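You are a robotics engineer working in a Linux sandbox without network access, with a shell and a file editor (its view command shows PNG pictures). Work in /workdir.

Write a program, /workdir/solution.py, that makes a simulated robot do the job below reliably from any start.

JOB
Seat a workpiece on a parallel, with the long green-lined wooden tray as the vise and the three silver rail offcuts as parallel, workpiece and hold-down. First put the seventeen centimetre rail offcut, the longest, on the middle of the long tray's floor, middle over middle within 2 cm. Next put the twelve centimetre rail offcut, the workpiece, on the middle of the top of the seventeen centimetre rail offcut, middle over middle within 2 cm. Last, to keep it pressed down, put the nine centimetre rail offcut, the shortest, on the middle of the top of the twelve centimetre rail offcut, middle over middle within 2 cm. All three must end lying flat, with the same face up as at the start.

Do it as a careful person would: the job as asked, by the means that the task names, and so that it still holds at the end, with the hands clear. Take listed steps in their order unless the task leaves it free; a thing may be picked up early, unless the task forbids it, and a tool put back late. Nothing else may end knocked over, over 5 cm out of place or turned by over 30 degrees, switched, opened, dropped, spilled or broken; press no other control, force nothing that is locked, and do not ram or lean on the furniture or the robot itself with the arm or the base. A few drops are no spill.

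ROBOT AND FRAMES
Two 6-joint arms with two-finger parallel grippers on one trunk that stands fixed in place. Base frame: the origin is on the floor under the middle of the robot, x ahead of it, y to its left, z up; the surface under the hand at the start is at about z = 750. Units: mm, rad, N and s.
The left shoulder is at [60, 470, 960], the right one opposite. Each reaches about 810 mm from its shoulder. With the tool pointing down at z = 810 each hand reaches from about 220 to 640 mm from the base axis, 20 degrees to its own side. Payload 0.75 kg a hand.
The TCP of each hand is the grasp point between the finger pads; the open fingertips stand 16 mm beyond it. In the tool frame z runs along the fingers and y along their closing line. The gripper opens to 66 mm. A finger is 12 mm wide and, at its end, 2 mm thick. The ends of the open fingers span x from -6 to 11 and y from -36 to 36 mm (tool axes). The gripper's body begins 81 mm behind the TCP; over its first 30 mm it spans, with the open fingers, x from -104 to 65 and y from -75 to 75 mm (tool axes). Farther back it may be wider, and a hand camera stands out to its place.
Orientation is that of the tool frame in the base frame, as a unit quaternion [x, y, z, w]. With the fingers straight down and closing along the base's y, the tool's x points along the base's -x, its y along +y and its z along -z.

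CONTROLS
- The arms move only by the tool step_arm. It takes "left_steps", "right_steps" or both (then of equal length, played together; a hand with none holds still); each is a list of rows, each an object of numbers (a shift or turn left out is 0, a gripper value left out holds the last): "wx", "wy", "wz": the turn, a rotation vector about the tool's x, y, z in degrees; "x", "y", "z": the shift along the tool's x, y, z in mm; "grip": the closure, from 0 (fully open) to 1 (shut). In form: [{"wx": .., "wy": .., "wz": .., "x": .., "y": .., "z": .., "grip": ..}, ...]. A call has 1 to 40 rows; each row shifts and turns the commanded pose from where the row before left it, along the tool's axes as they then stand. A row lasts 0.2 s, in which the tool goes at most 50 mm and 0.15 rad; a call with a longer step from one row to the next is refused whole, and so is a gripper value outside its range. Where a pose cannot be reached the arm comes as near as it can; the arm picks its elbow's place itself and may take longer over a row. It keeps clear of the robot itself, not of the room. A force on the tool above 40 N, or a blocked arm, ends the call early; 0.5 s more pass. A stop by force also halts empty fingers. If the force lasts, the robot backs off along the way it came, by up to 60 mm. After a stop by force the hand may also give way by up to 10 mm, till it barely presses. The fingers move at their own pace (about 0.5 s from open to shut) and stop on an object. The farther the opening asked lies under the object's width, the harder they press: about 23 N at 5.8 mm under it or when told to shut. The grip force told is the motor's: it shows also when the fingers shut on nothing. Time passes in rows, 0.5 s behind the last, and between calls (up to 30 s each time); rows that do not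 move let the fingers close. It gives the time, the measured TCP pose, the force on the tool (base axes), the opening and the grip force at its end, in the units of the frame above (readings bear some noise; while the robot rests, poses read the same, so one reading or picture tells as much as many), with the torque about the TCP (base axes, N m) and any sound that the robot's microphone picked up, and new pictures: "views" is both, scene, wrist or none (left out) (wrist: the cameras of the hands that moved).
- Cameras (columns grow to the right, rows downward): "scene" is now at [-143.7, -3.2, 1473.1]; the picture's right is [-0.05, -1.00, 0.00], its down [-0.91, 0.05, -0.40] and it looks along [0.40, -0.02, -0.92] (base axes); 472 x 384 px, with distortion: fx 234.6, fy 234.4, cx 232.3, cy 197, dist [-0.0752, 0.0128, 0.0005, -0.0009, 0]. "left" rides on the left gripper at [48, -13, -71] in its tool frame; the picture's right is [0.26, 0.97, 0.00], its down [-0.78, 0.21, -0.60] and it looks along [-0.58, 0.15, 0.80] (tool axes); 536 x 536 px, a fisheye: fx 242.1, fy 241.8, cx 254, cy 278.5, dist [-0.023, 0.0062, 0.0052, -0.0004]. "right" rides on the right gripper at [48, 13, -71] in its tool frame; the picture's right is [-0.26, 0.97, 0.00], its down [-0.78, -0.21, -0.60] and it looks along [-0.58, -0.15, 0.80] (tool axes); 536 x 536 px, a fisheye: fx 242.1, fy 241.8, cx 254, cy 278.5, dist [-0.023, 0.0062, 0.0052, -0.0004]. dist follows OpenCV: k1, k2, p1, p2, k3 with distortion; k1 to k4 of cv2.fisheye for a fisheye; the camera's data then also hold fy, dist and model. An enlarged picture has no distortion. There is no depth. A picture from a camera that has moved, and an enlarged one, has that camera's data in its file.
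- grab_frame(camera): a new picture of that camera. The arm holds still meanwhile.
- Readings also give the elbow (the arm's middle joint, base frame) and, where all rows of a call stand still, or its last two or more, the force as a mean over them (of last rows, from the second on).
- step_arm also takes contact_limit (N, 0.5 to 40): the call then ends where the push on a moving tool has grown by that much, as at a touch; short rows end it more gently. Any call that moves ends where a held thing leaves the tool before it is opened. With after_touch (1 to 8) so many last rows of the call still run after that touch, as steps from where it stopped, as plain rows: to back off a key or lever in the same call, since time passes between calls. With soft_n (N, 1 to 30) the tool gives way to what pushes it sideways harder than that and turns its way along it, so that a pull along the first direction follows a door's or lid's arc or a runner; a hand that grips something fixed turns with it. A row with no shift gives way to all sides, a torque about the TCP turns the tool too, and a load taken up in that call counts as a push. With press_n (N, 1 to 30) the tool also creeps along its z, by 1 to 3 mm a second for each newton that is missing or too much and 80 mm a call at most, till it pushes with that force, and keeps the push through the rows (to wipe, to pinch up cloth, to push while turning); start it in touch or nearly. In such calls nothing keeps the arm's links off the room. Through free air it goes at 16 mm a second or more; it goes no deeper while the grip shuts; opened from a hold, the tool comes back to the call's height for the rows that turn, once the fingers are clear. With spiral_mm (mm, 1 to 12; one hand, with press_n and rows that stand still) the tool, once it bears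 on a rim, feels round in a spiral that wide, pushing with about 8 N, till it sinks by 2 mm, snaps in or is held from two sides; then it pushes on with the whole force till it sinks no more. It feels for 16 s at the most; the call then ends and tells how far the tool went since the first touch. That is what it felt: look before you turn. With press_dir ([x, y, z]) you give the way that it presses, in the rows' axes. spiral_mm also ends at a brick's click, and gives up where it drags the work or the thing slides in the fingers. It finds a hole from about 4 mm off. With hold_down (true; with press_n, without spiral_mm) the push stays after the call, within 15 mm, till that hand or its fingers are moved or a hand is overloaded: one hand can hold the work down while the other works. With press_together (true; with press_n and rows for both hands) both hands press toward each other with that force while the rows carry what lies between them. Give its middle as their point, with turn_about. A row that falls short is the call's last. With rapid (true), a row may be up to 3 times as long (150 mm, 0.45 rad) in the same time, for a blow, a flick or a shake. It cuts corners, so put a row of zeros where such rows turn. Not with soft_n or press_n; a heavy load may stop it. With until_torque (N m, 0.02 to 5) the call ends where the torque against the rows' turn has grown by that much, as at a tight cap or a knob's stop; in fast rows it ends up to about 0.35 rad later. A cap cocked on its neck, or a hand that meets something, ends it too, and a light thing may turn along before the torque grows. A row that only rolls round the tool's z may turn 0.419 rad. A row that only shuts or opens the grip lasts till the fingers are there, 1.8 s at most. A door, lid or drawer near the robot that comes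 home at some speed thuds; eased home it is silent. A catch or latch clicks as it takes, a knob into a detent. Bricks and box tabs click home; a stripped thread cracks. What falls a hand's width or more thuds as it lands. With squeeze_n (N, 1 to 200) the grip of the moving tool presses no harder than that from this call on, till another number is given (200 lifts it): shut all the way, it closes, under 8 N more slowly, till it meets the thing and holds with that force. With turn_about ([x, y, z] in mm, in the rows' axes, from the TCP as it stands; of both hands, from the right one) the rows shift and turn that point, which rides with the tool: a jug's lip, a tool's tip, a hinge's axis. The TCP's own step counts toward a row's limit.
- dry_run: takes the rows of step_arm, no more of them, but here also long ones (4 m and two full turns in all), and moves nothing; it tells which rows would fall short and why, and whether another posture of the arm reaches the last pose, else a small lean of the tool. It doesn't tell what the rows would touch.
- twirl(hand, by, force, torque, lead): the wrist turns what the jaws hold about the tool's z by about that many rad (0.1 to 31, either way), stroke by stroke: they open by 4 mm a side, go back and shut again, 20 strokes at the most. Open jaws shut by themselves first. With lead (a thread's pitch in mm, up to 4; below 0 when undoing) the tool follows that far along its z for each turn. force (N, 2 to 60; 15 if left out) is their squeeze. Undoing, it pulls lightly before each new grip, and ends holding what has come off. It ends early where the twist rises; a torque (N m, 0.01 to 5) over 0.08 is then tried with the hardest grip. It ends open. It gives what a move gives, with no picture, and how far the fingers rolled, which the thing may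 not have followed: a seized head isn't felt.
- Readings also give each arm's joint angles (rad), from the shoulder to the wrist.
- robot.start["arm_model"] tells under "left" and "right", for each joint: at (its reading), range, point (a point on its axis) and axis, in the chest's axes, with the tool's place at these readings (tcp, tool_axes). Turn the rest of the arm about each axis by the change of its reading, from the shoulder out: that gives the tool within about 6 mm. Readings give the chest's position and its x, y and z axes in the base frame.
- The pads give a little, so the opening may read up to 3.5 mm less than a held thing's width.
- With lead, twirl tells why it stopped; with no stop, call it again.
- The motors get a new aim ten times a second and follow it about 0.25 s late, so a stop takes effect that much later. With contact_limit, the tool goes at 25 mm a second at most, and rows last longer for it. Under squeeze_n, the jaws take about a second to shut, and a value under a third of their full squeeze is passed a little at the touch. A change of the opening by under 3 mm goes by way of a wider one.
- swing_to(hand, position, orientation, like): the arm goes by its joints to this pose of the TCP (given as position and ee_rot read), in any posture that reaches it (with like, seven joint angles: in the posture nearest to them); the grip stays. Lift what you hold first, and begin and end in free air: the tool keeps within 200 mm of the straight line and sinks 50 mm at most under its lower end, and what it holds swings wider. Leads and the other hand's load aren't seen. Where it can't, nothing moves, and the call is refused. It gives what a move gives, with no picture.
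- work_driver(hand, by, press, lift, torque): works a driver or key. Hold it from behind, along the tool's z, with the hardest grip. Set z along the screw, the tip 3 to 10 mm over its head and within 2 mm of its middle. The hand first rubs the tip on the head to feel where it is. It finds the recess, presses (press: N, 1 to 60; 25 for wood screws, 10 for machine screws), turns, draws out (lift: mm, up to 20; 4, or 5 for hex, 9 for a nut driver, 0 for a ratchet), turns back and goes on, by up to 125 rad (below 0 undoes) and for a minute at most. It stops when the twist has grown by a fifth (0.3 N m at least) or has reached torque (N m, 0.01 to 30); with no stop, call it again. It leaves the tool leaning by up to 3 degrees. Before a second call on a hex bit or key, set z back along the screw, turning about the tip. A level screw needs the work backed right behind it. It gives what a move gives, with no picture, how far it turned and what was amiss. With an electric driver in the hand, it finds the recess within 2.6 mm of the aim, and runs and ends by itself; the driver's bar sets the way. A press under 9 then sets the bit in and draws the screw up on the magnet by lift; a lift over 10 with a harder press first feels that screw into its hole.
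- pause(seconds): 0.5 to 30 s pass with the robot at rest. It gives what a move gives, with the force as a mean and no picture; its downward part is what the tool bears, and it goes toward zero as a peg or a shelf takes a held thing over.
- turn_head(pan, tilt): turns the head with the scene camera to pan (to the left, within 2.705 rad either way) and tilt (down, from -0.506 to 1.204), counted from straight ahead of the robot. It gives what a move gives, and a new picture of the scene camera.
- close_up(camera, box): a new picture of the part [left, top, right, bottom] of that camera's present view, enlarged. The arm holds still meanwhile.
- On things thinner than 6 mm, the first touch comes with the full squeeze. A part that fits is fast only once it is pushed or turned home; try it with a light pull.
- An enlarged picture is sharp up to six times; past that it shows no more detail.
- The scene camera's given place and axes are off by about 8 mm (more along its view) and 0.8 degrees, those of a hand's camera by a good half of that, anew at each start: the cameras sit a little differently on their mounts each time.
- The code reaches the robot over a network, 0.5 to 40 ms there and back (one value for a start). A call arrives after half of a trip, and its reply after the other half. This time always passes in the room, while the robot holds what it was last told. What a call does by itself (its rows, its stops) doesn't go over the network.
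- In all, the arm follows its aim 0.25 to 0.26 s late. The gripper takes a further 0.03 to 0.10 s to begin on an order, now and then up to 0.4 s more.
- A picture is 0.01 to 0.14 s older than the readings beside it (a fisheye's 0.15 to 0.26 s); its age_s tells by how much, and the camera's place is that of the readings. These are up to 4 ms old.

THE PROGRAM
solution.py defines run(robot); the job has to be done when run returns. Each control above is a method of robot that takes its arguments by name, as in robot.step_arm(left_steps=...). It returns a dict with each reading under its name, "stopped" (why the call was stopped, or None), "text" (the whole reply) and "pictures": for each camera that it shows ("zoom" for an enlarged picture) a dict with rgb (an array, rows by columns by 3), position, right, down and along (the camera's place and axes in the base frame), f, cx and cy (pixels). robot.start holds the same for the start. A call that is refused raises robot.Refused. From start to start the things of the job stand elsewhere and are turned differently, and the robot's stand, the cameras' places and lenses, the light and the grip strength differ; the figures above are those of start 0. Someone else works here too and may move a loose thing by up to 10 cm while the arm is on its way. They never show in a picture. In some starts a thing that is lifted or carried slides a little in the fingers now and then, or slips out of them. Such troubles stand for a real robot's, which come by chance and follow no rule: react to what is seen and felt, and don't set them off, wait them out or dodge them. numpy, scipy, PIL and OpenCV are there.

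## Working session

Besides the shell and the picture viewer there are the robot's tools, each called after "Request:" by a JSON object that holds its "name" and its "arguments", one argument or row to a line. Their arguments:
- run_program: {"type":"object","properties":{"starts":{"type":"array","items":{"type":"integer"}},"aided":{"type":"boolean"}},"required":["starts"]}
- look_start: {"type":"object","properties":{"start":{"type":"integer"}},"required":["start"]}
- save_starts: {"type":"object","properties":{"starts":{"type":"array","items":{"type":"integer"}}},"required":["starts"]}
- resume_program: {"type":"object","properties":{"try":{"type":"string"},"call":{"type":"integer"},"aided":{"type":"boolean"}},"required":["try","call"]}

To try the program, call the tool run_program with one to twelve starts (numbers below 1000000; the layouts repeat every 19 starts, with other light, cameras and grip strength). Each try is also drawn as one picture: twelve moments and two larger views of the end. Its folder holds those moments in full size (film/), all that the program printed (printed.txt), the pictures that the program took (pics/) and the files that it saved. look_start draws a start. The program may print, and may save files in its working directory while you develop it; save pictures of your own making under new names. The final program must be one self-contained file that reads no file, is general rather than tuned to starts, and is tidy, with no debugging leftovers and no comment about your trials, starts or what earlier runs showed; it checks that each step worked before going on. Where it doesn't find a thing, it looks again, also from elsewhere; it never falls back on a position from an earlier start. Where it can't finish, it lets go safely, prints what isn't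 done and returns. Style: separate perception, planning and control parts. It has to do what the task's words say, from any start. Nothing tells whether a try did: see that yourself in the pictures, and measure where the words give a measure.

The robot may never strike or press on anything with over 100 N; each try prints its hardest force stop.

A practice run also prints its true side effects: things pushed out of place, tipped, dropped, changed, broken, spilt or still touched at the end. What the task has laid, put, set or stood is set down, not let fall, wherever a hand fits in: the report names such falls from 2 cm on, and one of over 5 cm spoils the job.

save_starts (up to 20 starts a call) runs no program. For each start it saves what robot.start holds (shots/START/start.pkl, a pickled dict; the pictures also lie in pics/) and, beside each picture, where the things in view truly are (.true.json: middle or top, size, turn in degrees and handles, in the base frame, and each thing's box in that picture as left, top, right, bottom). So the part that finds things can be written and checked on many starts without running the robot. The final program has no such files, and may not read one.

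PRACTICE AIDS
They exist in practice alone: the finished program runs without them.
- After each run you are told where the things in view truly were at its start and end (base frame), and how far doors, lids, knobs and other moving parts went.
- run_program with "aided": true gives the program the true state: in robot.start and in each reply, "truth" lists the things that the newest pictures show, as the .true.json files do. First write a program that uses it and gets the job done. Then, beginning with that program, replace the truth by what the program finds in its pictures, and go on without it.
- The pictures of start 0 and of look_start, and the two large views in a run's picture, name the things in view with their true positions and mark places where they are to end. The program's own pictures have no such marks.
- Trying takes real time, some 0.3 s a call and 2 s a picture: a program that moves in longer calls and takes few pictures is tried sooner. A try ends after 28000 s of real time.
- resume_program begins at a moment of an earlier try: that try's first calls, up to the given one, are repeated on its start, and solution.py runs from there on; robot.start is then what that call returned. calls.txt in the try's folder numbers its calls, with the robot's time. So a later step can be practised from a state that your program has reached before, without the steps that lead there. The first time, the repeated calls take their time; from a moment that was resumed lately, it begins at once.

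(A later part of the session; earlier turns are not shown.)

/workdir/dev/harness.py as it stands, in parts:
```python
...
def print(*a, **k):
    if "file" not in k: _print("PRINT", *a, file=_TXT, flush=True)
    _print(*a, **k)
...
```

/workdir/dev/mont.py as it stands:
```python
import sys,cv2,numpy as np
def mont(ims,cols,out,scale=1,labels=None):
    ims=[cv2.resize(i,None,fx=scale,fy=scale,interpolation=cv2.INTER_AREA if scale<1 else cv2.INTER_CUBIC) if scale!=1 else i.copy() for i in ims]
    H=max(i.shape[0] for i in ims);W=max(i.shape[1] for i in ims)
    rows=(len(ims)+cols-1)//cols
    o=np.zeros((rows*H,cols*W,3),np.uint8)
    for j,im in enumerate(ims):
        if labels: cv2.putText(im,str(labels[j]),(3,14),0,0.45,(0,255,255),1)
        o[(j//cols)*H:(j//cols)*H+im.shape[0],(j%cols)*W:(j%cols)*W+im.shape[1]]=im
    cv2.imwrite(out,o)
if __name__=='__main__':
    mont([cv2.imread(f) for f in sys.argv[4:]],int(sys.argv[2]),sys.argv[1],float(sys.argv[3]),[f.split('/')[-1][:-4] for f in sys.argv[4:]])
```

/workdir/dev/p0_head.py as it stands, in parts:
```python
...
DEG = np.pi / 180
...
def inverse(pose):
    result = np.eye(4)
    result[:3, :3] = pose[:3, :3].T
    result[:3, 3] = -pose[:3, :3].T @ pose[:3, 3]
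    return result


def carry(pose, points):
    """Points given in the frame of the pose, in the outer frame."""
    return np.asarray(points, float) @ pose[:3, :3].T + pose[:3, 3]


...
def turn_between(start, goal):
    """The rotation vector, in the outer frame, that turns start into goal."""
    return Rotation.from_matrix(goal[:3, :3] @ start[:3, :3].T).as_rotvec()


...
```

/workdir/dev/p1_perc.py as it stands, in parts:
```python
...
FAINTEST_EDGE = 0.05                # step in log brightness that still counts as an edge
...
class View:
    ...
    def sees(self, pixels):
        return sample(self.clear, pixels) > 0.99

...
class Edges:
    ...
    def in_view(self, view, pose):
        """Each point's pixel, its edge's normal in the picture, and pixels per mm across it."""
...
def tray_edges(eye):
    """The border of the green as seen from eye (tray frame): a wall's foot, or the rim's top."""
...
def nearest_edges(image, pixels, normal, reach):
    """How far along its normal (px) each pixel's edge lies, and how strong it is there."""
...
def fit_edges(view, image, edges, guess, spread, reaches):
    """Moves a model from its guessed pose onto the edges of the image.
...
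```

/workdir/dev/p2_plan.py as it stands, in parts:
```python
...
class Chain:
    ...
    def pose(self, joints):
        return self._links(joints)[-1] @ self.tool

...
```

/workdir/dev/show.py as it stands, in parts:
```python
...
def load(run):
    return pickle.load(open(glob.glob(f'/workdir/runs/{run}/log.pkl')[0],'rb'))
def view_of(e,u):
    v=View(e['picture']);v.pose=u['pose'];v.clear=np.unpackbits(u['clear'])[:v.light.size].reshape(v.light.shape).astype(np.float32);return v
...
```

```bash
cd /workdir && sed -n 1,300p dev/p3_ctrl.py
```

```text
# ------------------------------------------------------------------------------ control

APPROACH_WIDTH = 40.0               # the opening with which the fingers go down beside a rail
RELEASE_WIDTH = 54.0
SAFE_Z = 885.0                      # the empty hand travels at or above this height
STILL = [{}] * 3                    # rows in which the arm comes to rest
STEADY, SLOW = (20.0, 0.09), (8.0, 0.04)    # mm and rad in a row
PARK = (300.0, 400.0, 1030.0)       # for the left hand; out of the head camera's way
HEAD_TILES = ((410, 0), (410, -320), (410, 320))
LOOKOUTS = ((270, 0), (340, -270), (340, 270), (460, 0), (490, -270), (490, 270))
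MOST_ROUNDS = 10


class Friction:
    """How far each joint's aim must lead it: an offset, and a drag in the way it moves."""
    SCATTER = np.array([2, 4, 8, 3, 5, 4]) / 1000       # of the lead, from move to move
    LEAST_MOVE = np.array([2, 3, 2, 2, 2, 2]) / 1000

    def __init__(self, chain):
        self.chain = chain
        self.values = np.array([(0, 3), (-29, 21), (-6, 8), (0, 3), (0, 3), (0, 3)]) / 1000
        doubt = np.array([(3, 3), (10, 8), (8, 5), (5, 3), (5, 3), (5, 3)]) / 1000
        self.doubt = np.array([np.diag(row ** 2) for row in doubt])

    def _terms(self, joints, way):
        """What offset and drag are multiplied by; the shoulder bears more at a long reach."""
        load = np.hypot(*(self.chain.pose(joints)[:2, 3] - self.chain.shoulder[:2])) / 500
        terms = np.column_stack([np.ones(len(way)), way])
        terms[SHOULDER] *= load, 0.4 + 0.6 * load
        return terms

    def aims(self, joints, aim, path):
        """The aims that lead the joints along the path, and the way that each moved last."""
        reached, aim, way, aims = joints.copy(), aim.copy(), np.zeros(len(joints)), []
        for waypoint in path:
            moving = np.abs(waypoint - reached) > self.LEAST_MOVE
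            way[moving] = np.sign(waypoint - reached)[moving]
            reached[moving] = waypoint[moving]
            lead = (self._terms(waypoint, way) * self.values).sum(axis=1)
            aim[moving] = (waypoint + lead)[moving]
            aims.append(aim.copy())
        return aims, way

    def learn(self, before, joints, aim, way):
        """A Kalman step with the lead that is left after a free move."""
        travel = np.abs(joints - before)[[SHOULDER, ELBOW]].max()
        drift = np.diag((np.array([0.008, 0.002]) * (travel + 0.12)) ** 2)
        for joint in np.flatnonzero(way):
            doubt, terms = self.doubt[joint] + drift, self._terms(joints, way)[joint]
            gain = doubt @ terms / (terms @ doubt @ terms + self.SCATTER[joint] ** 2)
            self.values[joint] += gain * (aim[joint] - joints[joint] - terms @ self.values[joint])
            self.values[joint, 1] = max(self.values[joint, 1], 0)
            self.doubt[joint] = doubt - np.outer(gain, terms @ doubt)


class Arm:
    """One soft arm. Its poses are those of the fingers, corrected by what its camera saw."""

    def __init__(self, robot, side):
        self.robot, self.side = robot, side
        start = robot.start
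        turn = Rotation.from_matrix(np.array(start["chest axes"]).T).as_rotvec()
        self.chain = Chain(start["arm_model"][side], make_pose(start["chest position"], turn))
        self.friction = Friction(self.chain)
        self.mount, self.tilt, self.rise = np.eye(4), np.eye(4), 0.0
        self.fingers_seen = False
        self.parked = False
        self.held = None            # the pose of a gripped rail, in the hand's frame
        self.way_back = None        # the hand's poses over, and at, the place where it lay
        self._note(start)
        self.aim = self.joints

    def _note(self, reply):
        turn = Rotation.from_quat(reply[f"{self.side}_ee_rot"]).as_rotvec()
        self.reading = make_pose(reply[f"{self.side}_position"], turn)
        self.width = reply[f"{self.side}_width"]
        told = np.array(reply[f"{self.side}_joint angles"])[self.chain.live]
        solved = self.chain.solve(self.reading, told)
        self.joints = told if solved is None else solved

    @property
    def tool(self):
        pose = self.tilt @ self.reading
        pose[:3, 3] = self.reading[:3, 3] + (0, 0, self.rise)
        return pose

    @property
    def hand(self):
        return self.tool @ self.mount

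    @property
    def rail(self):
        return self.hand @ self.held

    def posture(self, hand, seed=None, room=0.03):
        """The joint angles that put the hand there, or None."""
        tool = hand @ inverse(self.mount)
        reading = self.tilt.T @ tool
        reading[:3, 3] = tool[:3, 3] - (0, 0, self.rise)
        joints = self.chain.solve(reading, self.chain.rest if seed is None else seed)
        return joints if self.chain.allows(joints, room) else None

    def _reach(self, hand, seed=None):
        joints = self.posture(hand, seed)
        if joints is None:
            raise Trouble(f"the {self.side} arm does not reach {np.round(hand[:3, 3])}")
        return joints

    def _straight(self, hands, pace):
        postures = [self.joints]
        for start, goal in zip([self.hand, *hands], hands):
            for waypoint in straight_path(start, goal, *pace):
                postures.append(self._reach(waypoint, postures[-1]))
        return postures[1:]

    def _swing(self, hand, step, turn_step):
        goal, way = self._reach(hand), np.linalg.norm(hand[:3, 3] - self.hand[:3, 3])
        count = 1 + int(max(way / step, np.abs(goal - self.joints).max() / turn_step))
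        return list(np.linspace(self.joints, goal, count + 1)[1:])

    def _rows(self, aims, step, turn_step):
        poses = [self.chain.pose(self.aim)]
        for aim in aims:
            poses += straight_path(poses[-1], self.chain.pose(aim), step, turn_step)
        rows = []
        for before, after in zip(poses, poses[1:]):
            change = inverse(before) @ after
            values = [*change[:3, 3], *np.degrees(turn_between(np.eye(4), change))]
            rows.append(dict(zip(("x", "y", "z", "wx", "wy", "wz"), map(float, values))))
        return rows

    def _play(self, rows, views="none"):
        for first in range(0, len(rows), 40):
            steps = {f"{self.side}_steps": rows[first:first + 40]}
            reply = self.robot.step_arm(views=views, **steps)
            self._note(reply)
            if reply["stopped"]:
                self.aim = self.joints
                raise Trouble(f"the {self.side} arm was stopped ({reply['stopped']})")
        return reply

    def _follow(self, path, free=True):
        """Leads the joints along a path. After a free move the friction is known better."""
        before, height = self.joints, self.reading[2, 3]
        aims, way = self.friction.aims(before, self.aim, path)
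        rows, self.aim, self.parked = self._rows(aims, 48, 0.145), aims[-1], False
        self._play(rows + STILL)
        wanted = self.chain.pose(path[-1])[2, 3]
        if free and wanted < min(height, self.reading[2, 3], SAFE_Z - 50) - 10:
            raise Trouble(f"something holds the {self.side} hand up")
        if free:
            self.friction.learn(before, self.joints, self.aim, way)

    def miss(self, hand):
        """How far the hand is from this pose; across the fingers counts most."""
        return np.linalg.norm(carry(inverse(hand), self.hand[:3, 3]) * (0.5, 1, 0.67))

    def move(self, hand, pace, tolerance, via=()):
        """Moves the hand straight to this pose and corrects what the soft joints leave."""
        for hands in ([*via, hand], [hand], [hand]):
            self._follow(self._straight(hands, pace))
            if self.miss(hand) < tolerance:
                return
        if self.miss(hand) > tolerance + 6:
            raise Trouble(f"the {self.side} hand does not get to {np.round(hand[:3, 3])}")

    def bring(self, rail, pace, tolerance, via=()):
        """Moves the gripped rail to this pose."""
        hand = inverse(self.held)
        self.move(rail @ hand, pace, tolerance, [pose @ hand for pose in via])

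    def shift(self, hand, pace):
        """Moves the hand straight to about this pose, which may begin or end in touch."""
        self._follow(self._straight([hand], pace), free=False)

    def withdraw(self, z, pace=STEADY):
        """Backs the hand off along its fingers to this height, or as far as the arm reaches."""
        for height in np.arange(z - self.hand[2, 3], 10, -10):
            goal = self.hand @ make_pose((0, 0, height / self.hand[2, 2]))
            if self.posture(goal, self.joints) is not None:
                self.shift(goal, pace)
                return

    def travel(self, hand):
        """Takes the empty hand up and over to a high pose, by its joints."""
        self.withdraw(SAFE_Z)
        self._follow(self._swing(hand, 35, 0.1))

    def park(self):
        """Takes the hand out of the way. An absolute move, so the aim is known exactly again."""
        if self.parked:
            return
        self.withdraw(SAFE_Z + 40)
        pose = make_pose(np.array(PARK) * (1, np.sign(self.chain.shoulder[1]), 1)) @ DOWN
        aim, like = self.chain.solve(pose, self.chain.rest), np.zeros(7)
        like[self.chain.live] = aim
        self._note(self.robot.swing_to(hand=self.side, position=pose[:3, 3].tolist(),
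                                       orientation=[0, 1, 0, 0], like=like.tolist()))
        self.aim, self.parked = aim, True
        self.jaws(APPROACH_WIDTH)

    def keeps_clear(self, route):
        """Whether the robot lets the hand take this route, and go a little nearer and lower."""
        path = self._swing(route[0], 400, 1.0)
        for hand in route[1:]:
            path.append(self.posture(make_pose((-3, 0, -4)) @ hand, path[-1]))
            if path[-1] is None:
                return False
        reply = self.robot.dry_run(**{f"{self.side}_steps": self._rows(path, 1000, 2)})
        return "fall short" not in reply["text"]

    def jaws(self, width):
        if abs(width - self.width) > 2:
            self._play([{"grip": 1 - width / JAW_MAX}, {}])

    def set_down(self, hand, width, depth=14):
        """Lowers the hand through this pose till the rail is borne, lets go and lifts off."""
        for height in np.arange(4, -depth - 1, -2.0):
            goal, before = raised(hand, height), self.hand[2, 3]
            self.shift(goal, (4, 0.02))
            sunk, left = before - self.hand[2, 3], self.hand[2, 3] - goal[2, 3]
            if sunk < 1 and left > (2.5 if height <= 0 else 6):
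                break
        else:
            raise Trouble("nothing bears the rail where it should rest")
        self.release(width)

    def release(self, width):
        self.jaws(width)
        self.held = None
        self.withdraw(self.hand[2, 3] + 30, SLOW)
        self.withdraw(self.hand[2, 3] + 40)

    def let_go(self):
        """Frees the hand. A rail that it still grips goes back to where it came from."""
        if self.held is None:
            return
        self._play(STILL)
        if self.width > SIDE - 6:
            lifted, grip = self.way_back
            self.shift(raised(self.hand, max(lifted[2, 3] - self.hand[2, 3], 0)), SLOW)
            self.move(lifted, STEADY, 3)
            self.move(grip @ make_pose((0, 0, -2 * HOVER_GAP)), SLOW, 2)
            self.set_down(grip, APPROACH_WIDTH, grip[2, 3] - TABLE_Z)
        self.held = None

    def look(self):
        """A view from the hand's camera, with the fingers masked."""
        view = View(self._play([{}], views="wrist")["pictures"][self.side])
        view.pose = self.tool @ inverse(self.reading) @ view.pose
        if not self.fingers_seen and self.held is None:
            fingers = see_fingers(view, self.tool, self.width)
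            if fingers is not None:
                self.mount, self.fingers_seen = inverse(self.tool) @ fingers, True
        hide_fingers(view, self.hand, self.width)
        return view

    def true_up(self, view, tray):
        """Corrects the hand and its view so that the tray, as seen, stands level at its height."""
        to_tool = inverse(self.tool)
        self.tilt = make_pose(turn=turn_between(tray, levelled(tray))) @ self.tilt
        self.rise += FLOOR_Z - (self.tool @ to_tool @ tray)[2, 3]
        view.pose = self.tool @ to_tool @ view.pose
        return levelled(self.tool @ to_tool @ tray)


class Job:
    """What is known of the bench, and the steps that build the stack."""

    def __init__(self, robot):
        self.robot = robot
        self.arms = [Arm(robot, "left"), Arm(robot, "right")]
        self.tray = None
        self.tray_seen_by = None    # each arm sees it a few mm elsewhere
        self.level = 0              # how many rails are seated
        self.seats = [make_pose((0, 0, HALF))]      # by level, in the tray's frame
        self.stack_in_doubt = False
        self.loose = {}             # the other rails' poses, by length
        self.vacant = []            # where the head saw a rail and a hand found none
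        self.attempts = [0] * len(LENGTHS)          # by level
        self.balked = None          # the arm that found no way to move the rail that is due

    @property
    def done(self):
        return self.level == len(LENGTHS)

    @property
    def length(self):
        """The length of the rail that is due."""
        return LENGTHS[self.level]

    def tops(self):
        """The heights at which the top of the rail that is due may lie."""
        return [TABLE_Z + SIDE + 2] + [FLOOR_Z + SIDE * (n + 2) for n in range(self.level)]

    def park(self):
        for arm in self.arms:
            arm.park()
```

```bash
cd /workdir && sed -n 301,700p dev/p3_ctrl.py; cat dev/harness.py; cat dev/show.py
```

```text
    def nearest(self, point):
        """The arms, the one whose shoulder is nearer to this point first."""
        return sorted(self.arms, key=lambda arm: np.linalg.norm(arm.chain.shoulder[:2] - point))

    # -- finding things

    def hand_view(self, arm, point, height=180):
        for other in self.arms:
            if other is not arm:
                other.park()
        arm.travel(vantage(arm, point, height))
        return arm.look()

    def head_views(self):
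        """Enlarged views around each of HEAD_TILES."""
        self.park()
        whole = View(self.robot.turn_head(pan=0.0, tilt=0.95)["pictures"]["scene"])
        for x, y in HEAD_TILES:
            corners = whole.project(grid((x - 240, x + 240), (y - 240, y + 240), [TABLE_Z]))
            corners = np.clip(corners, 0, whole.light.shape[::-1])
            box = [int(value) for value in (*corners.min(axis=0), *corners.max(axis=0))]
            yield View(self.robot.close_up(camera="scene", box=box)["pictures"]["zoom"])

    def survey(self):
        """Finds the tray and the loose rails with the head, and what is missing with the hands."""
        self.tray, self.tray_seen_by, self.loose = None, None, {}
        for point, view in zip(HEAD_TILES, self.head_views()):
            self.scan(view, point, 260, self.tops()[:1])
        for point in LOOKOUTS:
            if self.tray is None or self.length not in self.loose:
                self.scan(self.hand_view(self.nearest(point)[0], point, 240), point, 200, self.tops())
        if self.tray is None:
            raise Trouble("the tray is nowhere to be seen")
        if self.length not in self.loose:
            self.stack_in_doubt, self.vacant = True, []
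            raise Trouble(f"the {self.length} mm rail is nowhere to be seen")

    def free_spots(self):
        """The places next to the tray where the head sees room for the rail that is due."""
        views = list(self.head_views())
        trays = (find_tray(view, self.tray[:2, 3], 200, (10, 0.3 * DEG)) for view in views)
        tray = next((aligned(tray, self.tray) for tray in trays if tray is not None), None)
        if tray is None:
            self.tray = None
            raise Trouble("the tray is not where it was")
        return [self.tray @ spot for spot in spots_around_tray() if any(
            is_bare(view, raised(tray @ spot, -HALF), self.length / 2 + 12, SPOT_GAP - 12)
            for view in views)]

    def scan(self, view, middle, reach, tops):
        if self.tray is None:
            self.tray = find_tray(view, middle, reach, (10, (4 if view.fisheye else 0.3) * DEG))
        missing = [length for length in LENGTHS[self.level:] if length not in self.loose]
        for length, pose in find_rails(view, middle, reach, tops, missing).items():
            if view.fisheye or all(distance(pose, place) > 30 for place in self.vacant):
                self.loose[length] = at_height(pose, TABLE_Z + HALF)

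    def see_tray(self, arm, view, close=False):
        """Finds the tray in a hand's view, and corrects the hand by it."""
        slack = (3, 0.7 * DEG) if close else (8, 3 * DEG)
        tray = fit_tray(view, self.tray, slack, (10, 6, 3, 2), needs_end=not close)
        if tray is None and not close:
            tray = find_tray(view, self.tray[:2, 3], 240, slack)
        if tray is None:
            self.tray = None
            raise Trouble("the tray is not where it was")
        self.tray, self.tray_seen_by = aligned(arm.true_up(view, tray), self.tray), arm

    def see_held(self, arm):
        """Measures how the rail sits in the fingers. Gives the view, with the rail masked."""
        view = arm.look()
        rail = track_rail(view, arm.rail, self.length, GRIPPED)
        if rail is None:
            raise Trouble("the rail does not sit in the fingers as it should")
        arm.held = inverse(arm.hand) @ rail
        hide_rail(view, rail, self.length)
        return view

    def see_loose(self, arm):
        """Takes a close look at the rail that is due, from one height or another."""
        place = self.loose.pop(self.length)
        for height in (180, 240):
            view = self.hand_view(arm, place[:2, 3], height)
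            found = find_rails(view, place[:2, 3], 170, self.tops(), [self.length])
            if found:
                self.loose[self.length] = resting(found[self.length])
                return
        self.vacant.append(place)
        raise Trouble("the rail is not where it was")

    def follow_rail(self, plan, play):
        """Looks again at the rail under the hand."""
        view, point = plan.arm.look(), plan.start[:2, 3]
        rail = find_rails(view, point, 120, self.tops(), [self.length]).get(self.length)
        if rail is None:
            rail = track_rail(view, plan.start, self.length, play)
        if rail is None:
            raise Trouble("the rail is not seen under the hand")
        if distance(rail, plan.start) > 25:
            self.loose[self.length] = resting(rail)
            raise Trouble("the rail lies elsewhere now")
        plan.start = aligned(resting(rail), plan.start)

    def check_seat(self, view, level):
        """Whether the view shows the rail of this level seated; it then tops the stack."""
        seat = self.tray @ self.seats[level]
        rail = find_stacked(view, seat, LENGTHS[level])
        if rail is None or not is_seated(rail, seat):
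            return False
        above = at_height(inverse(self.tray) @ rail, self.seats[level][2, 3] + SIDE)
        self.seats[level + 1:level + 2] = [above]
        self.level, self.stack_in_doubt = level + 1, False
        return True

    def review_stack(self):
        """Looks how much of the stack stands."""
        arm = self.nearest(self.tray[:2, 3])[0]
        view = self.hand_view(arm, self.tray[:2, 3])
        self.see_tray(arm, view)
        self.stack_in_doubt = False
        levels = range(min(len(self.seats), len(LENGTHS)))
        if any(self.check_seat(view, level) for level in reversed(levels)):
            return
        due = find_rails(view, self.tray[:2, 3], 170, self.tops()[1:], [self.length])
        if due and due[self.length][2, 3] > FLOOR_Z + SIDE:
            self.loose[self.length] = resting(due[self.length])
        else:
            self.level = 0

    # -- the steps

    def advance(self):
        """One round of work: on the rail that is due, or on what a setback left unclear."""
        for arm in self.arms:
            arm.let_go()
        if self.tray is None:
            self.survey()
        if self.stack_in_doubt:
            self.review_stack()
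            return
        if self.length not in self.loose:
            self.survey()
        plan = self.choose_plan()
        spot = inverse(self.tray) @ plan.goal
        self.grip(plan)
        self.lift(plan)
        if plan.to_seat:
            self.put_on_stack(plan)
        else:
            self.put_aside(plan, spot)

    def choose_plan(self):
        """Plans the way of the rail that is due: to its seat, or to a spot for the other arm."""
        def ends():
            start = self.loose[self.length]
            low = max(TABLE_Z + HALF - start[2, 3], 0)
            return raised(start, low), self.tray @ self.seats[self.level]

        start, seat = ends()
        arms = [arm for arm in self.nearest(start[:2, 3]) if arm is not self.balked]
        arm = next((plan.arm for plan in transfers(arms, start, seat, seat)), arms[0])
        if self.tray_seen_by is not arm:
            self.see_tray(arm, self.hand_view(arm, self.tray[:2, 3]))
        self.see_loose(arm)
        start, seat = ends()
        passed = self.attempts[self.level] // 2      # what fails twice is done another way
        self.attempts[self.level] += 1
        plan = first_workable(transfers([arm], start, seat, seat), passed)
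        if plan is None:
            plan = first_workable(relays(arm, self.arms, start, self.free_spots(), seat), passed)
        self.balked = None if plan else arm
        if plan is None:
            raise Trouble(f"the {arm.side} arm has no way to move the rail")
        return plan

    def grip(self, plan):
        """Steers the fingers around the middle of the rail that is due, and shuts them."""
        arm = plan.arm
        del self.loose[self.length]
        arm.travel(plan.hand(plan.taken, APPROACH))
        for back, tolerance in ((55, 8.0), (28, 2.0 - abs(plan.lean))):
            for _ in range(4):
                arm.move(plan.hand(plan.taken, back), STEADY, 0.75 * tolerance)
                self.follow_rail(plan, LYING)
                if arm.miss(plan.hand(plan.taken, back)) < tolerance:
                    break
        arm.move(plan.hand(plan.taken), SLOW, 2.0)
        self.follow_rail(plan, GRIPPED)
        if arm.miss(plan.hand(plan.taken)) > 4.5:
            raise Trouble("the fingers are not around the rail's middle")
        arm.jaws(0)
        if not SIDE - 4 < arm.width < SIDE * (1 + abs(plan.lean)) + 4:
            width = arm.width
            arm.release(APPROACH_WIDTH)
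            raise Trouble(f"the fingers shut to {width:.0f} mm, which is not the rail")

    def lift(self, plan):
        arm, lifted = plan.arm, plan.way()[0]
        arm.held = inverse(plan.hand(np.eye(4)))
        arm.held[[0, 2], 3] = carry(inverse(arm.hand), plan.start[:3, 3])[[0, 2]]
        arm.way_back = lifted @ inverse(arm.held), arm.hand
        self.stack_in_doubt = True
        arm.withdraw(arm.hand[2, 3] + 20, SLOW)
        arm.bring(lifted, STEADY, 5)
        if arm.width > SIDE + 2:
            raise Trouble("the rail is not square to the fingers")
        self.see_held(arm)

    def carry_over(self, plan, place):
        """Carries the rail over this place in the tray's frame, wherever the tray now stands."""
        arm, (_, *via, last) = plan.arm, plan.way()
        arm.bring(last, STEADY, 6, via)
        self.see_tray(arm, self.see_held(arm))
        arm.bring(plan.aloft(aligned(self.tray @ place, plan.goal)), STEADY, 4)

    def put_on_stack(self, plan):
        arm, seat = plan.arm, self.seats[self.level]

        def goal():
            return aligned(self.tray @ seat, plan.goal)

        self.carry_over(plan, seat)
        for _ in range(5):
            arm.bring(raised(goal(), HOVER_GAP), SLOW, 1.5)
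            view = self.see_held(arm)
            self.see_tray(arm, view, close=True)
            if misalignment(arm.rail, goal()) < 2:
                break
        if misalignment(arm.rail, goal()) > 4:
            raise Trouble("the rail does not come to rest over its seat")
        if self.level and is_missing(view, raised(goal(), -SIDE), LENGTHS[self.level - 1]):
            raise Trouble("the rail below has left its seat")
        arm.set_down(goal() @ inverse(arm.held), RELEASE_WIDTH)
        view = arm.look()
        self.see_tray(arm, view)
        if not self.check_seat(view, self.level):
            raise Trouble(f"the {self.length} mm rail is not on its seat")

    def put_aside(self, plan, spot):
        self.carry_over(plan, spot)
        arm, goal = plan.arm, aligned(self.tray @ spot, plan.goal)
        arm.bring(raised(goal, HOVER_GAP), SLOW, 2)
        arm.set_down(goal @ inverse(arm.held), APPROACH_WIDTH)
        self.loose[self.length], self.stack_in_doubt = goal, False

    def leave(self):
        for arm in self.arms:
            arm.let_go()
        self.park()


def run(robot):
    job = Job(robot)

    def attempt(step):
        try:
            step()
        except (Trouble, robot.Refused) as trouble:
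            print(f"Setback: {trouble}.")
            return False
        return True

    for _ in range(MOST_ROUNDS):
        if not job.done:
            attempt(job.advance)
    if not any(attempt(job.leave) for _ in range(3)):
        print("Not done: the hands could not be taken clear.")
    for length in LENGTHS[job.level:]:
        print(f"Not done: the {length} mm rail is not seated.")
    if job.done:
        print("Done: the three rails are stacked in the middle of the tray.")


# ---- dev harness (not part of the final program)
import pickle, time, traceback, sys
np.set_printoptions(precision=1, suppress=True, linewidth=200)
_LOG = []; _T = {}; _TXT = open("trace.txt", "w")
def _p(*a): print(*a, file=_TXT, flush=True)
class _Spy:
    def __init__(self, robot):
        self._r = robot; self.start = robot.start; self.Refused = robot.Refused; self.n = 0; self.t = 0
    def __getattr__(self, name):
        def call(**k):
            r = getattr(self._r, name)(**k); self.n += 1; self.t = r.get("t", self.t)
            for t in r.get("truth", []):
                if "centre" in t: _T[t["name"].split()[0]] = t
            for sd in ("left", "right"):
                if sd + "_wrist_force" in r: _S[sd] = float(np.linalg.norm(r[sd + "_wrist_force"]))
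            if r.get("stopped"): _p("   STOPPED", name, r["stopped"])
            if name == "dry_run": _p("   dry", r["text"][:110].replace("\n", " "))
            return r
        return call
_NM = {170: "seventeen", 120: "twelve", 90: "nine"}
def _f(P): return "None" if P is None else f"{P[:3,3]} h{np.degrees(heading_of(P)):.1f} p{np.degrees(np.arcsin(P[2,0])):.1f}"
def _tr(n):
    t = _T.get(n); return f"true {t['centre']} {t.get('yaw')}" + (f" TILT{t['tilt']}" if t.get("tilt") else "") if t else ""
def _wrap(owner, name, after):
    f = owner[name] if isinstance(owner, dict) else getattr(owner, name)
    def g(*a, **k):
        r = f(*a, **k); after(r, *a, **k); return r
    if isinstance(owner, dict): owner[name] = g
    else: setattr(owner, name, g)
_G = globals(); _S = {}
_vi = View.__init__
def _vinit(self, picture):
    _vi(self, picture); self.picture = picture; self.no = len(_LOG); _LOG.append(dict(picture=picture, uses=[]))
View.__init__ = _vinit
def _use(view, kind, **k): _LOG[view.no]["uses"].append(dict(kind=kind, pose=view.pose.copy(), clear=np.packbits(view.clear > 0), truth=dict(_T), **k))
_wrap(_G, "fit_edges", lambda r, *a, **k: _S.__setitem__("fit", r))
def _sup():
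    f = _S["fit"]; return " ".join(f"{k[0:2]}{f.support[k]:.2f}/{f.shown[k]:.1f}" for k in ("side", "slot", "front", "back"))
def _a_track(r, view, guess, length, play):
    _use(view, "track", guess=guess, length=length, held=play is GRIPPED, result=r, fit=_S["fit"].pose)
    _p(f"  #{view.no} track{'H' if play is GRIPPED else 'L' if play is LYING else 'S'} {length}", _f(r), "d", None if r is None else (inverse(guess) @ r)[:3, 3], _sup(), _tr(_NM[length]))
_wrap(_G, "track_rail", _a_track)
def _a_find(r, view, middle, reach, tops, lengths):
    _use(view, "find", middle=middle, reach=reach, tops=tops, lengths=lengths, result=r)
    _p(f"  #{view.no} find", lengths, "; ".join(f"{l} {_f(p)} {_tr(_NM[l])}" for l, p in r.items()))
_wrap(_G, "find_rails", _a_find)
def _a_tray(r, view, guess, *a, **k):
    _use(view, "tray", guess=guess, result=r)
    _S["ts"] = " ".join(f"{n[0:2]}{_S['fit'].support[n]:.2f}/{_S['fit'].shown[n]:.2f}" for n in ("side", "end"))
    if r is None or not view.fisheye: _p(f"  #{view.no} tray", _f(r), _S["ts"], _tr("capture"))
_wrap(_G, "fit_tray", _a_tray)
_wrap(Arm, "true_up", lambda r, arm, view, tray: _p(f"  #{view.no} tray", _f(r), "tilt", np.degrees(turn_between(np.eye(4), arm.tilt))[:2], f"rise {arm.rise:.1f}", _S["ts"], _tr("capture")))
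def _a_miss(r, view, rail, length):
    _use(view, "track", guess=rail, length=length, held=False, result=None if r else rail, fit=_S["fit"].pose, stub=True)
    _p(f"  #{view.no} stub {length} missing {r}", "d", (inverse(rail) @ _S["fit"].pose)[:3, 3], _sup(), f"len {_S['fit'].shown['side'] * length:.0f}")
_wrap(_G, "is_missing", _a_miss)
_wrap(_G, "see_fingers", lambda r, view, tool, w: _p(f"  #{view.no} fingers", None if r is None else (inverse(tool) @ r)[:3, 3]))
def _a_follow(r, arm, path, free=True):
    _p(f"   c{arm.robot.n} t{arm.robot.t:.0f} {arm.side[0]} at", arm.hand[:3, 3], "err", arm.reading[:3, 3] - arm.chain.pose(path[-1])[:3, 3], "dq", np.round((arm.joints - path[-1]) * 1000).astype(int), "fr", np.round(arm.friction.values[1:3].ravel() * 1000).astype(int), f"w{arm.width} el{arm.joints[2]:.2f} F{_S[arm.side]:.0f}", "" if free else "feel")
_wrap(Arm, "_follow", _a_follow)
_FR = []
_ff = Arm._follow
def _follow2(arm, path, free=True):
    b, a0 = arm.joints.copy(), arm.aim.copy(); _, way = arm.friction.aims(b, arm.aim, path); _ff(arm, path, free)
    _FR.append(dict(side=arm.side, before=b, aim0=a0, path=np.array(path), way=way, aim=arm.aim.copy(), q=arm.joints.copy(), free=free, held=arm.held is not None, n=arm.robot.n))
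Arm._follow = _follow2
_wrap(Arm, "jaws", lambda r, arm, w: _p(f"   c{arm.robot.n} {arm.side[0]} jaws {w} -> {arm.width} at", arm.hand[:3, 3]))
_wrap(Job, "see_held", lambda r, job, arm: _p("     held", _f(arm.held @ DOWN)))
def _a_plan(r, job):
    p = r[0] if isinstance(r, tuple) else r
    s = f"PLAN {job.length} {p.arm.side} pitch {np.degrees(p.pitch):.0f} lean {np.degrees(p.lean):.0f} {_f(p.start)} -> {_f(p.goal)}"
    _p(s); _S.setdefault("plans", []).append(f"{job.length}{p.arm.side[0]}{np.degrees(p.pitch):.0f}" + (f"L{np.degrees(p.lean):.0f}" if p.lean else "" if p.to_seat else "relay"))
_wrap(Job, "choose_plan", _a_plan)
_print = print
def print(*a, **k):
    if "file" not in k: _print("PRINT", *a, file=_TXT, flush=True)
    _print(*a, **k)
_run = run
def run(robot):
    spy = _Spy(robot); t0 = time.time()
    try: _run(spy)
    except Exception: _print(traceback.format_exc()[-1500:]); _p(traceback.format_exc())
    _print(" ".join(_S.get("plans", [])), f"calls {spy.n} pics {len(_LOG)} t {spy.t:.0f} real {time.time()-t0:.0f}")
    pickle.dump(_LOG, open("log.pkl", "wb")); pickle.dump(_FR, open("fr.pkl", "wb"))
import sys,time,pickle,glob
sys.path.insert(0,'/workdir/dev')
exec(''.join(open(f'/workdir/dev/{n}.py').read() for n in('p0_head','p1_perc','p2_plan','p3_ctrl')))
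from mont import mont
np.set_printoptions(precision=1,suppress=True,linewidth=200)
def load(run):
    return pickle.load(open(glob.glob(f'/workdir/runs/{run}/log.pkl')[0],'rb'))
def view_of(e,u):
    v=View(e['picture']);v.pose=u['pose'];v.clear=np.unpackbits(u['clear'])[:v.light.size].reshape(v.light.shape).astype(np.float32);return v
def dots(im,v,edges,pose,S,col):
    for uv in v.project(carry(pose,edges.points)): cv2.circle(im,tuple(np.round((uv+.5)*S-.5).astype(int).tolist()),1,col,-1)
def picture(e,S=1.5):
    im=cv2.resize((255*(e['picture']['rgb'][...,::-1]/255)**0.7).astype(np.uint8),None,fx=S,fy=S,interpolation=cv2.INTER_CUBIC)
    for u in e['uses']:
        v=view_of(e,u);r=u['result']
        if u['kind']=='tray':
            P=u['guess'] if r is None else r
            dots(im,v,tray_edges(carry(inverse(P),v.pose[:3,3])),P,S,(0,0,255) if r is None else (0,255,255))
        elif u['kind']=='track':
            dots(im,v,rail_edges(u['length']),u['fit'],S,(0,0,255) if r is None else (255,0,0))
        else:
            for l,P in r.items(): dots(im,v,rail_edges(l),P,S,(255,0,255))
    if e['uses']:
        c,_=cv2.findContours(cv2.resize(v.clear,None,fx=S,fy=S,interpolation=cv2.INTER_NEAREST).astype(np.uint8),cv2.RETR_LIST,cv2.CHAIN_APPROX_NONE);cv2.drawContours(im,c,-1,(0,128,0),1)
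    return im
if __name__=='__main__':
    L=load(sys.argv[1]);S=float(sys.argv[2]);n=[int(a) for a in sys.argv[3:]]
    mont([picture(L[i],S) for i in n],min(len(n),max(1,int(1700/(536*S)))),'/workdir/dev/a.png',1,n)
```

```bash
cd /workdir && grep -v '^   [cd]' runs/013_start1/trace.txt | cut -c1-175 | tail -40; python dev/show.py 013_start1 1.55 34 35; cat dev/t11.py; cat dev/cmp.py
```

```text
     held [ 1.6 -0.  11.2] h0.2 p-0.8
  #18 tray [329.1 -27.7 755. ] h88.2 p0.0 tilt [-3.9 -3.1] rise -5.9 si1.00/0.44 en1.00/0.11 true [333.0, -27.0, 758.0] -180.0
  #19 tray [328.9 -26.9 755. ] h88.8 p0.0 tilt [-3.9 -3.3] rise -6.5 si1.00/0.82 en1.00/0.89 true [333.0, -27.0, 758.0] -180.0
  #19 trackS 170 [329.9 -26.1 767.7] h88.5 p-0.0 d [ 0.8 -1.   0.2] si1.00/1.0 sl1.00/1.0 fr1.00/1.0 ba1.00/1.0 true [335.0, -26.0, 768.0] 0.0
  #20 find [120] 120 [ 393.7 -389.   761.5] h-1.5 p-1.7 true [384.0, -399.0, 763.0] -90.0
PLAN 120 right pitch 0 lean 0 [ 393.7 -389.   762.5] h-1.5 p0.0 -> [329.9 -26.1 792.5] h88.5 p0.0
  #21 trackL 120 [ 387.1 -394.5  759.4] h-3.4 p3.5 d [-6.5 -5.7 -3.1] si1.00/1.0 sl1.00/1.0 fr1.00/1.0 ba1.00/1.0 true [384.0, -399.0, 763.0] -90.0
  #22 trackL 120 [ 385.6 -396.3  759.2] h-3.6 p4.7 d [-1.3 -1.9 -0.2] si1.00/1.0 sl1.00/1.0 fr1.00/1.0 ba1.00/1.0 true [384.0, -399.0, 763.0] -90.0
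  #23 trackL 120 [ 385.8 -396.3  759.7] h-3.5 p4.8 d [0.1 0.1 0.5] si1.00/1.0 sl1.00/1.0 fr1.00/1.0 ba1.00/1.0 true [384.0, -399.0, 763.0] -90.0
  #24 trackH 120 [ 384.2 -397.6  759.6] h-3.7 p4.8 d [-1.5 -1.4 -0.1] si1.00/1.0 sl1.00/1.0 fr1.00/1.0 ba1.00/1.0 true [384.0, -399.0, 763.0] -90.0
  #25 trackH 120 [ 384.4 -397.9  814.9] h-3.7 p5.6 d [-0.3 -0.1 -0.5] si1.00/0.6 sl0.93/1.0 fr1.00/0.9 ba1.00/1.0 true [385.0, -401.0, 818.0] -91.0 TILT1
     held [ 3.9 -0.1  9.9] h-0.0 p5.4
  #26 trackH 120 [333.  -48.4 812.8] h88.7 p1.0 d [-0.4 -0.2 -2.9] si1.00/0.6 sl0.97/1.0 fr1.00/1.0 ba1.00/1.0 true [340.0, -48.0, 815.0] 0.0 TILT1
     held [ 4.1 -0.3 12.8] h-0.2 p6.6
  #26 tray [327.8 -26.9 755. ] h88.8 p0.0 tilt [-4.1 -3.6] rise -4.7 si1.00/0.54 en1.00/0.52 true [333.0, -27.0, 758.0] -180.0
  #27 trackH 120 [327.7 -25.6 801.8] h88.2 p-0.9 d [ 0.1 -0.  -0.9] si1.00/0.6 sl1.00/1.0 fr1.00/1.0 ba1.00/1.0 true [335.0, -25.0, 803.0] -1.0 TILT2
     held [ 3.9 -0.3 13.7] h-0.1 p5.6
  #27 tray [326.7 -26.8 755. ] h89.0 p0.0 tilt [-4.1 -3.7] rise -4.5 si1.00/0.56 en1.00/0.38 true [333.0, -27.0, 758.0] -180.0
  #27 stub 170 missing False d [ 0.1 -0.3 -0. ] si1.00/0.0 sl1.00/0.0 fr0.00/0.0 ba1.00/1.0 len 8
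  #28 tray [328.3 -25.8 755. ] h89.7 p0.0 tilt [-3.8 -4.5] rise -5.3 si1.00/0.84 en1.00/1.00 true [333.0, -27.0, 758.0] -180.0
  #28 trackS 120 [328.7 -24.5 792.6] h88.9 p-0.0 d [0.5 0.5 0.1] si1.00/1.0 sl0.93/1.0 fr0.38/1.0 ba1.00/1.0 true [335.0, -25.0, 793.0] 0.0
  #29 fingers [-2.6  0.8  3.3]
  #29 tray [336.7 -31.4 755. ] h87.0 p0.0 tilt [-0.3  1. ] rise 4.4 si1.00/1.00 en1.00/0.94 true [333.0, -27.0, 758.0] -180.0
  #30 find [90] 90 [408.9 222.9 764.1] h176.5 p2.2 true [405.0, 224.0, 763.0] -90.0
PLAN 90 left pitch 5 lean 0 [408.9 222.9 764.1] h-3.5 p0.0 -> [337.3 -30.1 817.5] h-93.8 p0.0
  #31 trackL 90 [408.6 223.5 763.1] h-3.5 p0.0 d [-0.4  0.5 -1.1] si0.95/1.0 sl1.00/1.0 fr1.00/1.0 ba1.00/1.0 true [405.0, 224.0, 763.0] -90.0
  #32 trackL 90 [409.  224.  763.1] h-3.6 p0.6 d [0.4 0.5 0. ] si0.79/1.0 sl1.00/1.0 fr1.00/1.0 ba1.00/1.0 true [405.0, 224.0, 763.0] -90.0
  #33 trackH 90 [409.1 224.3 763.7] h-3.9 p0.2 d [0.  0.4 0.6] si0.95/0.9 sl1.00/1.0 fr1.00/1.0 ba1.00/1.0 true [405.0, 224.0, 763.0] -90.0
  #34 trackH 90 [410.2 223.3 840.5] h-4.0 p0.2 d [ 0.7 -0.1  0.3] si0.90/0.5 sl1.00/1.0 fr1.00/0.8 ba1.00/1.0 true [406.0, 223.0, 840.0] -90.0 TILT1
     held [ 5.3 -0.1  9. ] h0.4 p-5.1
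  #35 trackH 90 [342.2   3.3 834.1] h-94.0 p0.8 d [-0.6  0.7 -1.8] si1.00/0.5 sl0.98/1.0 fr1.00/0.9 ba1.00/1.0 true [340.0, 8.0, 837.0] 180.0 TILT1
     held [ 6.1  0.6 10.7] h0.4 p-3.9
  #35 tray [342.2 -23.5 755. ] h88.2 p0.0 tilt [ 4.1 -2.8] rise -1.7 si0.66/0.56 en0.97/0.52 true [333.0, -27.0, 758.0] -180.0
  #36 trackH 90 [342.2 -21.  829.6] h-92.5 p-0.6 d [-0.   0.1  0.1] si1.00/0.5 sl1.00/1.0 fr1.00/0.9 ba1.00/1.0 true [339.0, -17.0, 838.0] -179.0 TILT5
     held [ 6.1  0.7 10.6] h0.4 p-4.3
  #36 tray [342.6 -25.7 755. ] h87.7 p0.0 tilt [ 2.5 -2.7] rise 2.2 si0.74/0.69 en1.00/0.36 true [333.0, -27.0, 758.0] -180.0
  #36 stub 120 missing False d [ 3.  -3.4 -0.1] si1.00/0.3 sl1.00/0.1 fr0.00/0.0 ba1.00/1.0 len 34
  #37 tray [335.6 -31.5 755. ] h87.3 p0.0 tilt [-0.1  0.8] rise 4.5 si1.00/0.92 en1.00/1.00 true [333.0, -27.0, 758.0] -180.0
  #37 trackS 90 [340.8 -26.2 817.5] h87.2 p-0.0 d [ 4.2 -4.4 -0. ] si0.98/1.0 sl1.00/1.0 fr1.00/1.0 ba1.00/1.0 true [339.0, -21.0, 818.0] -180.0
PRINT Done: the three rails are stacked in the middle of the tray.
# regression of find_rails / track_rail(LYING, STACKED) over the logs; usage: t11.py find|track OUT [patchfile]
from show import *
from multiprocessing import Pool
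cv2.setNumThreads(1)
if len(sys.argv)>3: exec(open(sys.argv[3]).read(),find_rails.__globals__);from show import *
NM={170:'seventeen',120:'twelve',90:'nine'}
runs=sorted(p.split('/')[-2] for p in glob.glob('/workdir/runs/0*/log.pkl') if p.split('/')[-2]>='009')
def one(run):
    L=load(run);out=[]
    for i,e in enumerate(L[:60]):
        for j,u in enumerate(e['uses']):
            if u['kind']!=sys.argv[1] or u.get('held') or u.get('stub'): continue
            v=view_of(e,u);t=time.time()
            if u['kind']=='find':
                if not u['lengths']: continue
                ls=[170,120,90]
                r=find_rails(v,u['middle'],u['reach'],u['tops'],ls)
            else:
                ls=[u['length']];stacked=any(w['kind']=='tray' for w in e['uses'])
                r={ls[0]:track_rail(v,u['guess'],ls[0],STACKED if stacked else LYING)}
            for l in ls:
                T=u['truth'].get(NM[l]);P=r.get(l)
                out.append(((run,i,j,l,v.fisheye),P,T and T['centre'],time.time()-t))
    return out
with Pool(2) as p: R=sum(p.map(one,runs,1),[])
pickle.dump(R,open(sys.argv[2],'wb'))
err=[np.hypot(*(P[:2,3]-T[:2])) for k,P,T,t in R if P is not None and T]
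print(len(R),'found',len(err),'false',sum(e>30 for e in err),'time',np.mean([r[3] for r in R]).round(2))
for k,P,T,t in R:
    if P is not None and T and np.hypot(*(P[:2,3]-T[:2]))>30: print('  FALSE',k,P[:3,3],T)
import pickle,sys,numpy as np
np.set_printoptions(precision=1,suppress=True)
A,B=(pickle.load(open(f,'rb')) for f in sys.argv[1:3])
A={a[0]:a for a in A};g=[];l=[]
for k,Q,T,_ in B:
    if k not in A: continue
    P=A[k][1]
    if (P is None)!=(Q is None): (g if P is None else l).append(f"{k[0][1:3]}s{k[0][9:]}#{k[1]}:{k[3]}")
    elif P is not None and np.linalg.norm(P[:3,3]-Q[:3,3])>(2.5 if k[4] else 12): print('diff',k,P[:3,3],Q[:3,3],T)
print('gained',len(g),*g);print('lost',len(l),*l)
```

View /workdir/dev/a.png

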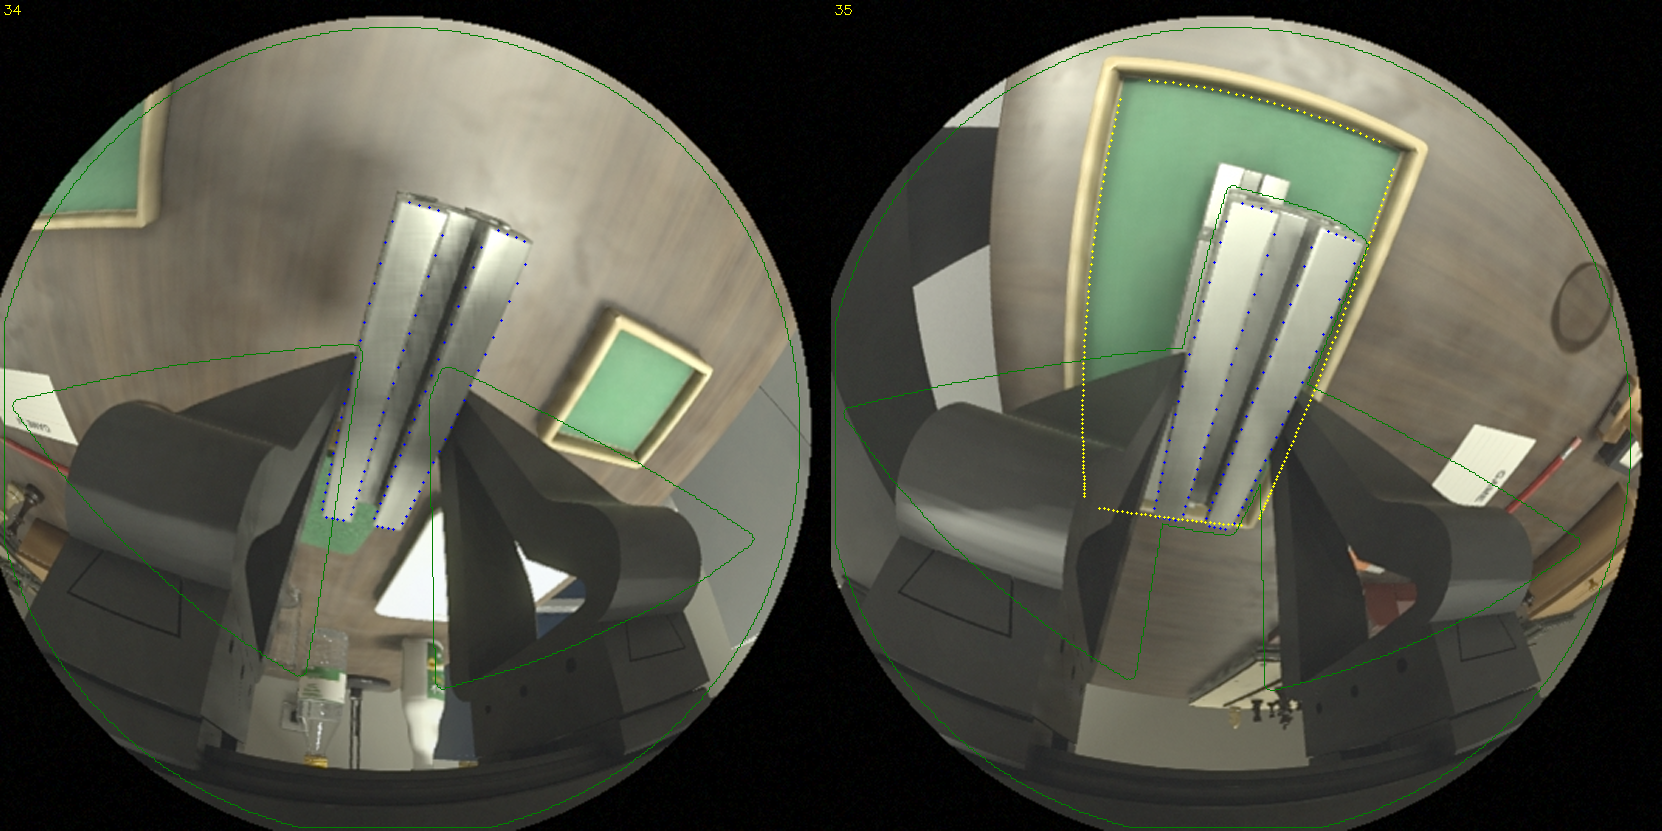

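```bash
cd /workdir/dev && cat > t13.py <<'EOF'
from show import *
L=load('013_start1');e=L[35];u=[u for u in e['uses'] if u['kind']=='tray'][0];v=view_of(e,u)
guess=u['guess'];edges=tray_edges(carry(inverse(guess),v.pose[:3,3]))
ims=[]
for n in range(0,5):
    f=fit_edges(v,v.green-v.red,edges,guess,(30,30,8,3*DEG,3*DEG,10*DEG),(10,6,3,2)[:n])
    print(n,f.pose[:3,3],np.degrees(turn_between(guess,f.pose)),f.support)
    if n in(0,1,4):
        S=2.5;im=cv2.resize((255*(e['picture']['rgb'][...,::-1]/255)**0.7).astype(np.uint8),None,fx=S,fy=S,interpolation=cv2.INTER_CUBIC)
        px,nr,sc=edges.in_view(v,f.pose);span=np.clip((10,6,3,2,2)[n]*sc,2,30)
        off,st=nearest_edges(v.green-v.red,px,nr,span)
        for p,q,ok in zip(px,px+nr*off[:,None],v.sees(px)&(st>FAINTEST_EDGE)):
            if ok:
                cv2.circle(im,tuple(((p+.5)*S).astype(int).tolist()),1,(0,255,255),-1);cv2.circle(im,tuple(((q+.5)*S).astype(int).tolist()),2,(0,0,255),-1)
        ims.append(im[50:750,350:1000])
cv2.imwrite('a.png',np.hstack(ims))
EOF
python t13.py
```

```text
0 [336.7 -31.4 755. ] [0. 0. 0.] {'end': np.float64(0.59375), 'side': np.float64(0.0)}
1 [336.9 -29.8 764.2] [-4.9  4.4  1.2] {'end': np.float64(0.9411764705882353), 'side': np.float64(0.717948717948718)}
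2 [337.1 -29.8 764.4] [-5.1  4.7  1.2] {'end': np.float64(0.9411764705882353), 'side': np.float64(0.7307692307692307)}
3 [336.8 -30.  763.9] [-4.6  4.3  1.2] {'end': np.float64(0.9411764705882353), 'side': np.float64(0.717948717948718)}
4 [336.5 -30.  763.3] [-4.3  3.8  1.1] {'end': np.float64(0.9696969696969697), 'side': np.float64(0.6625)}
```

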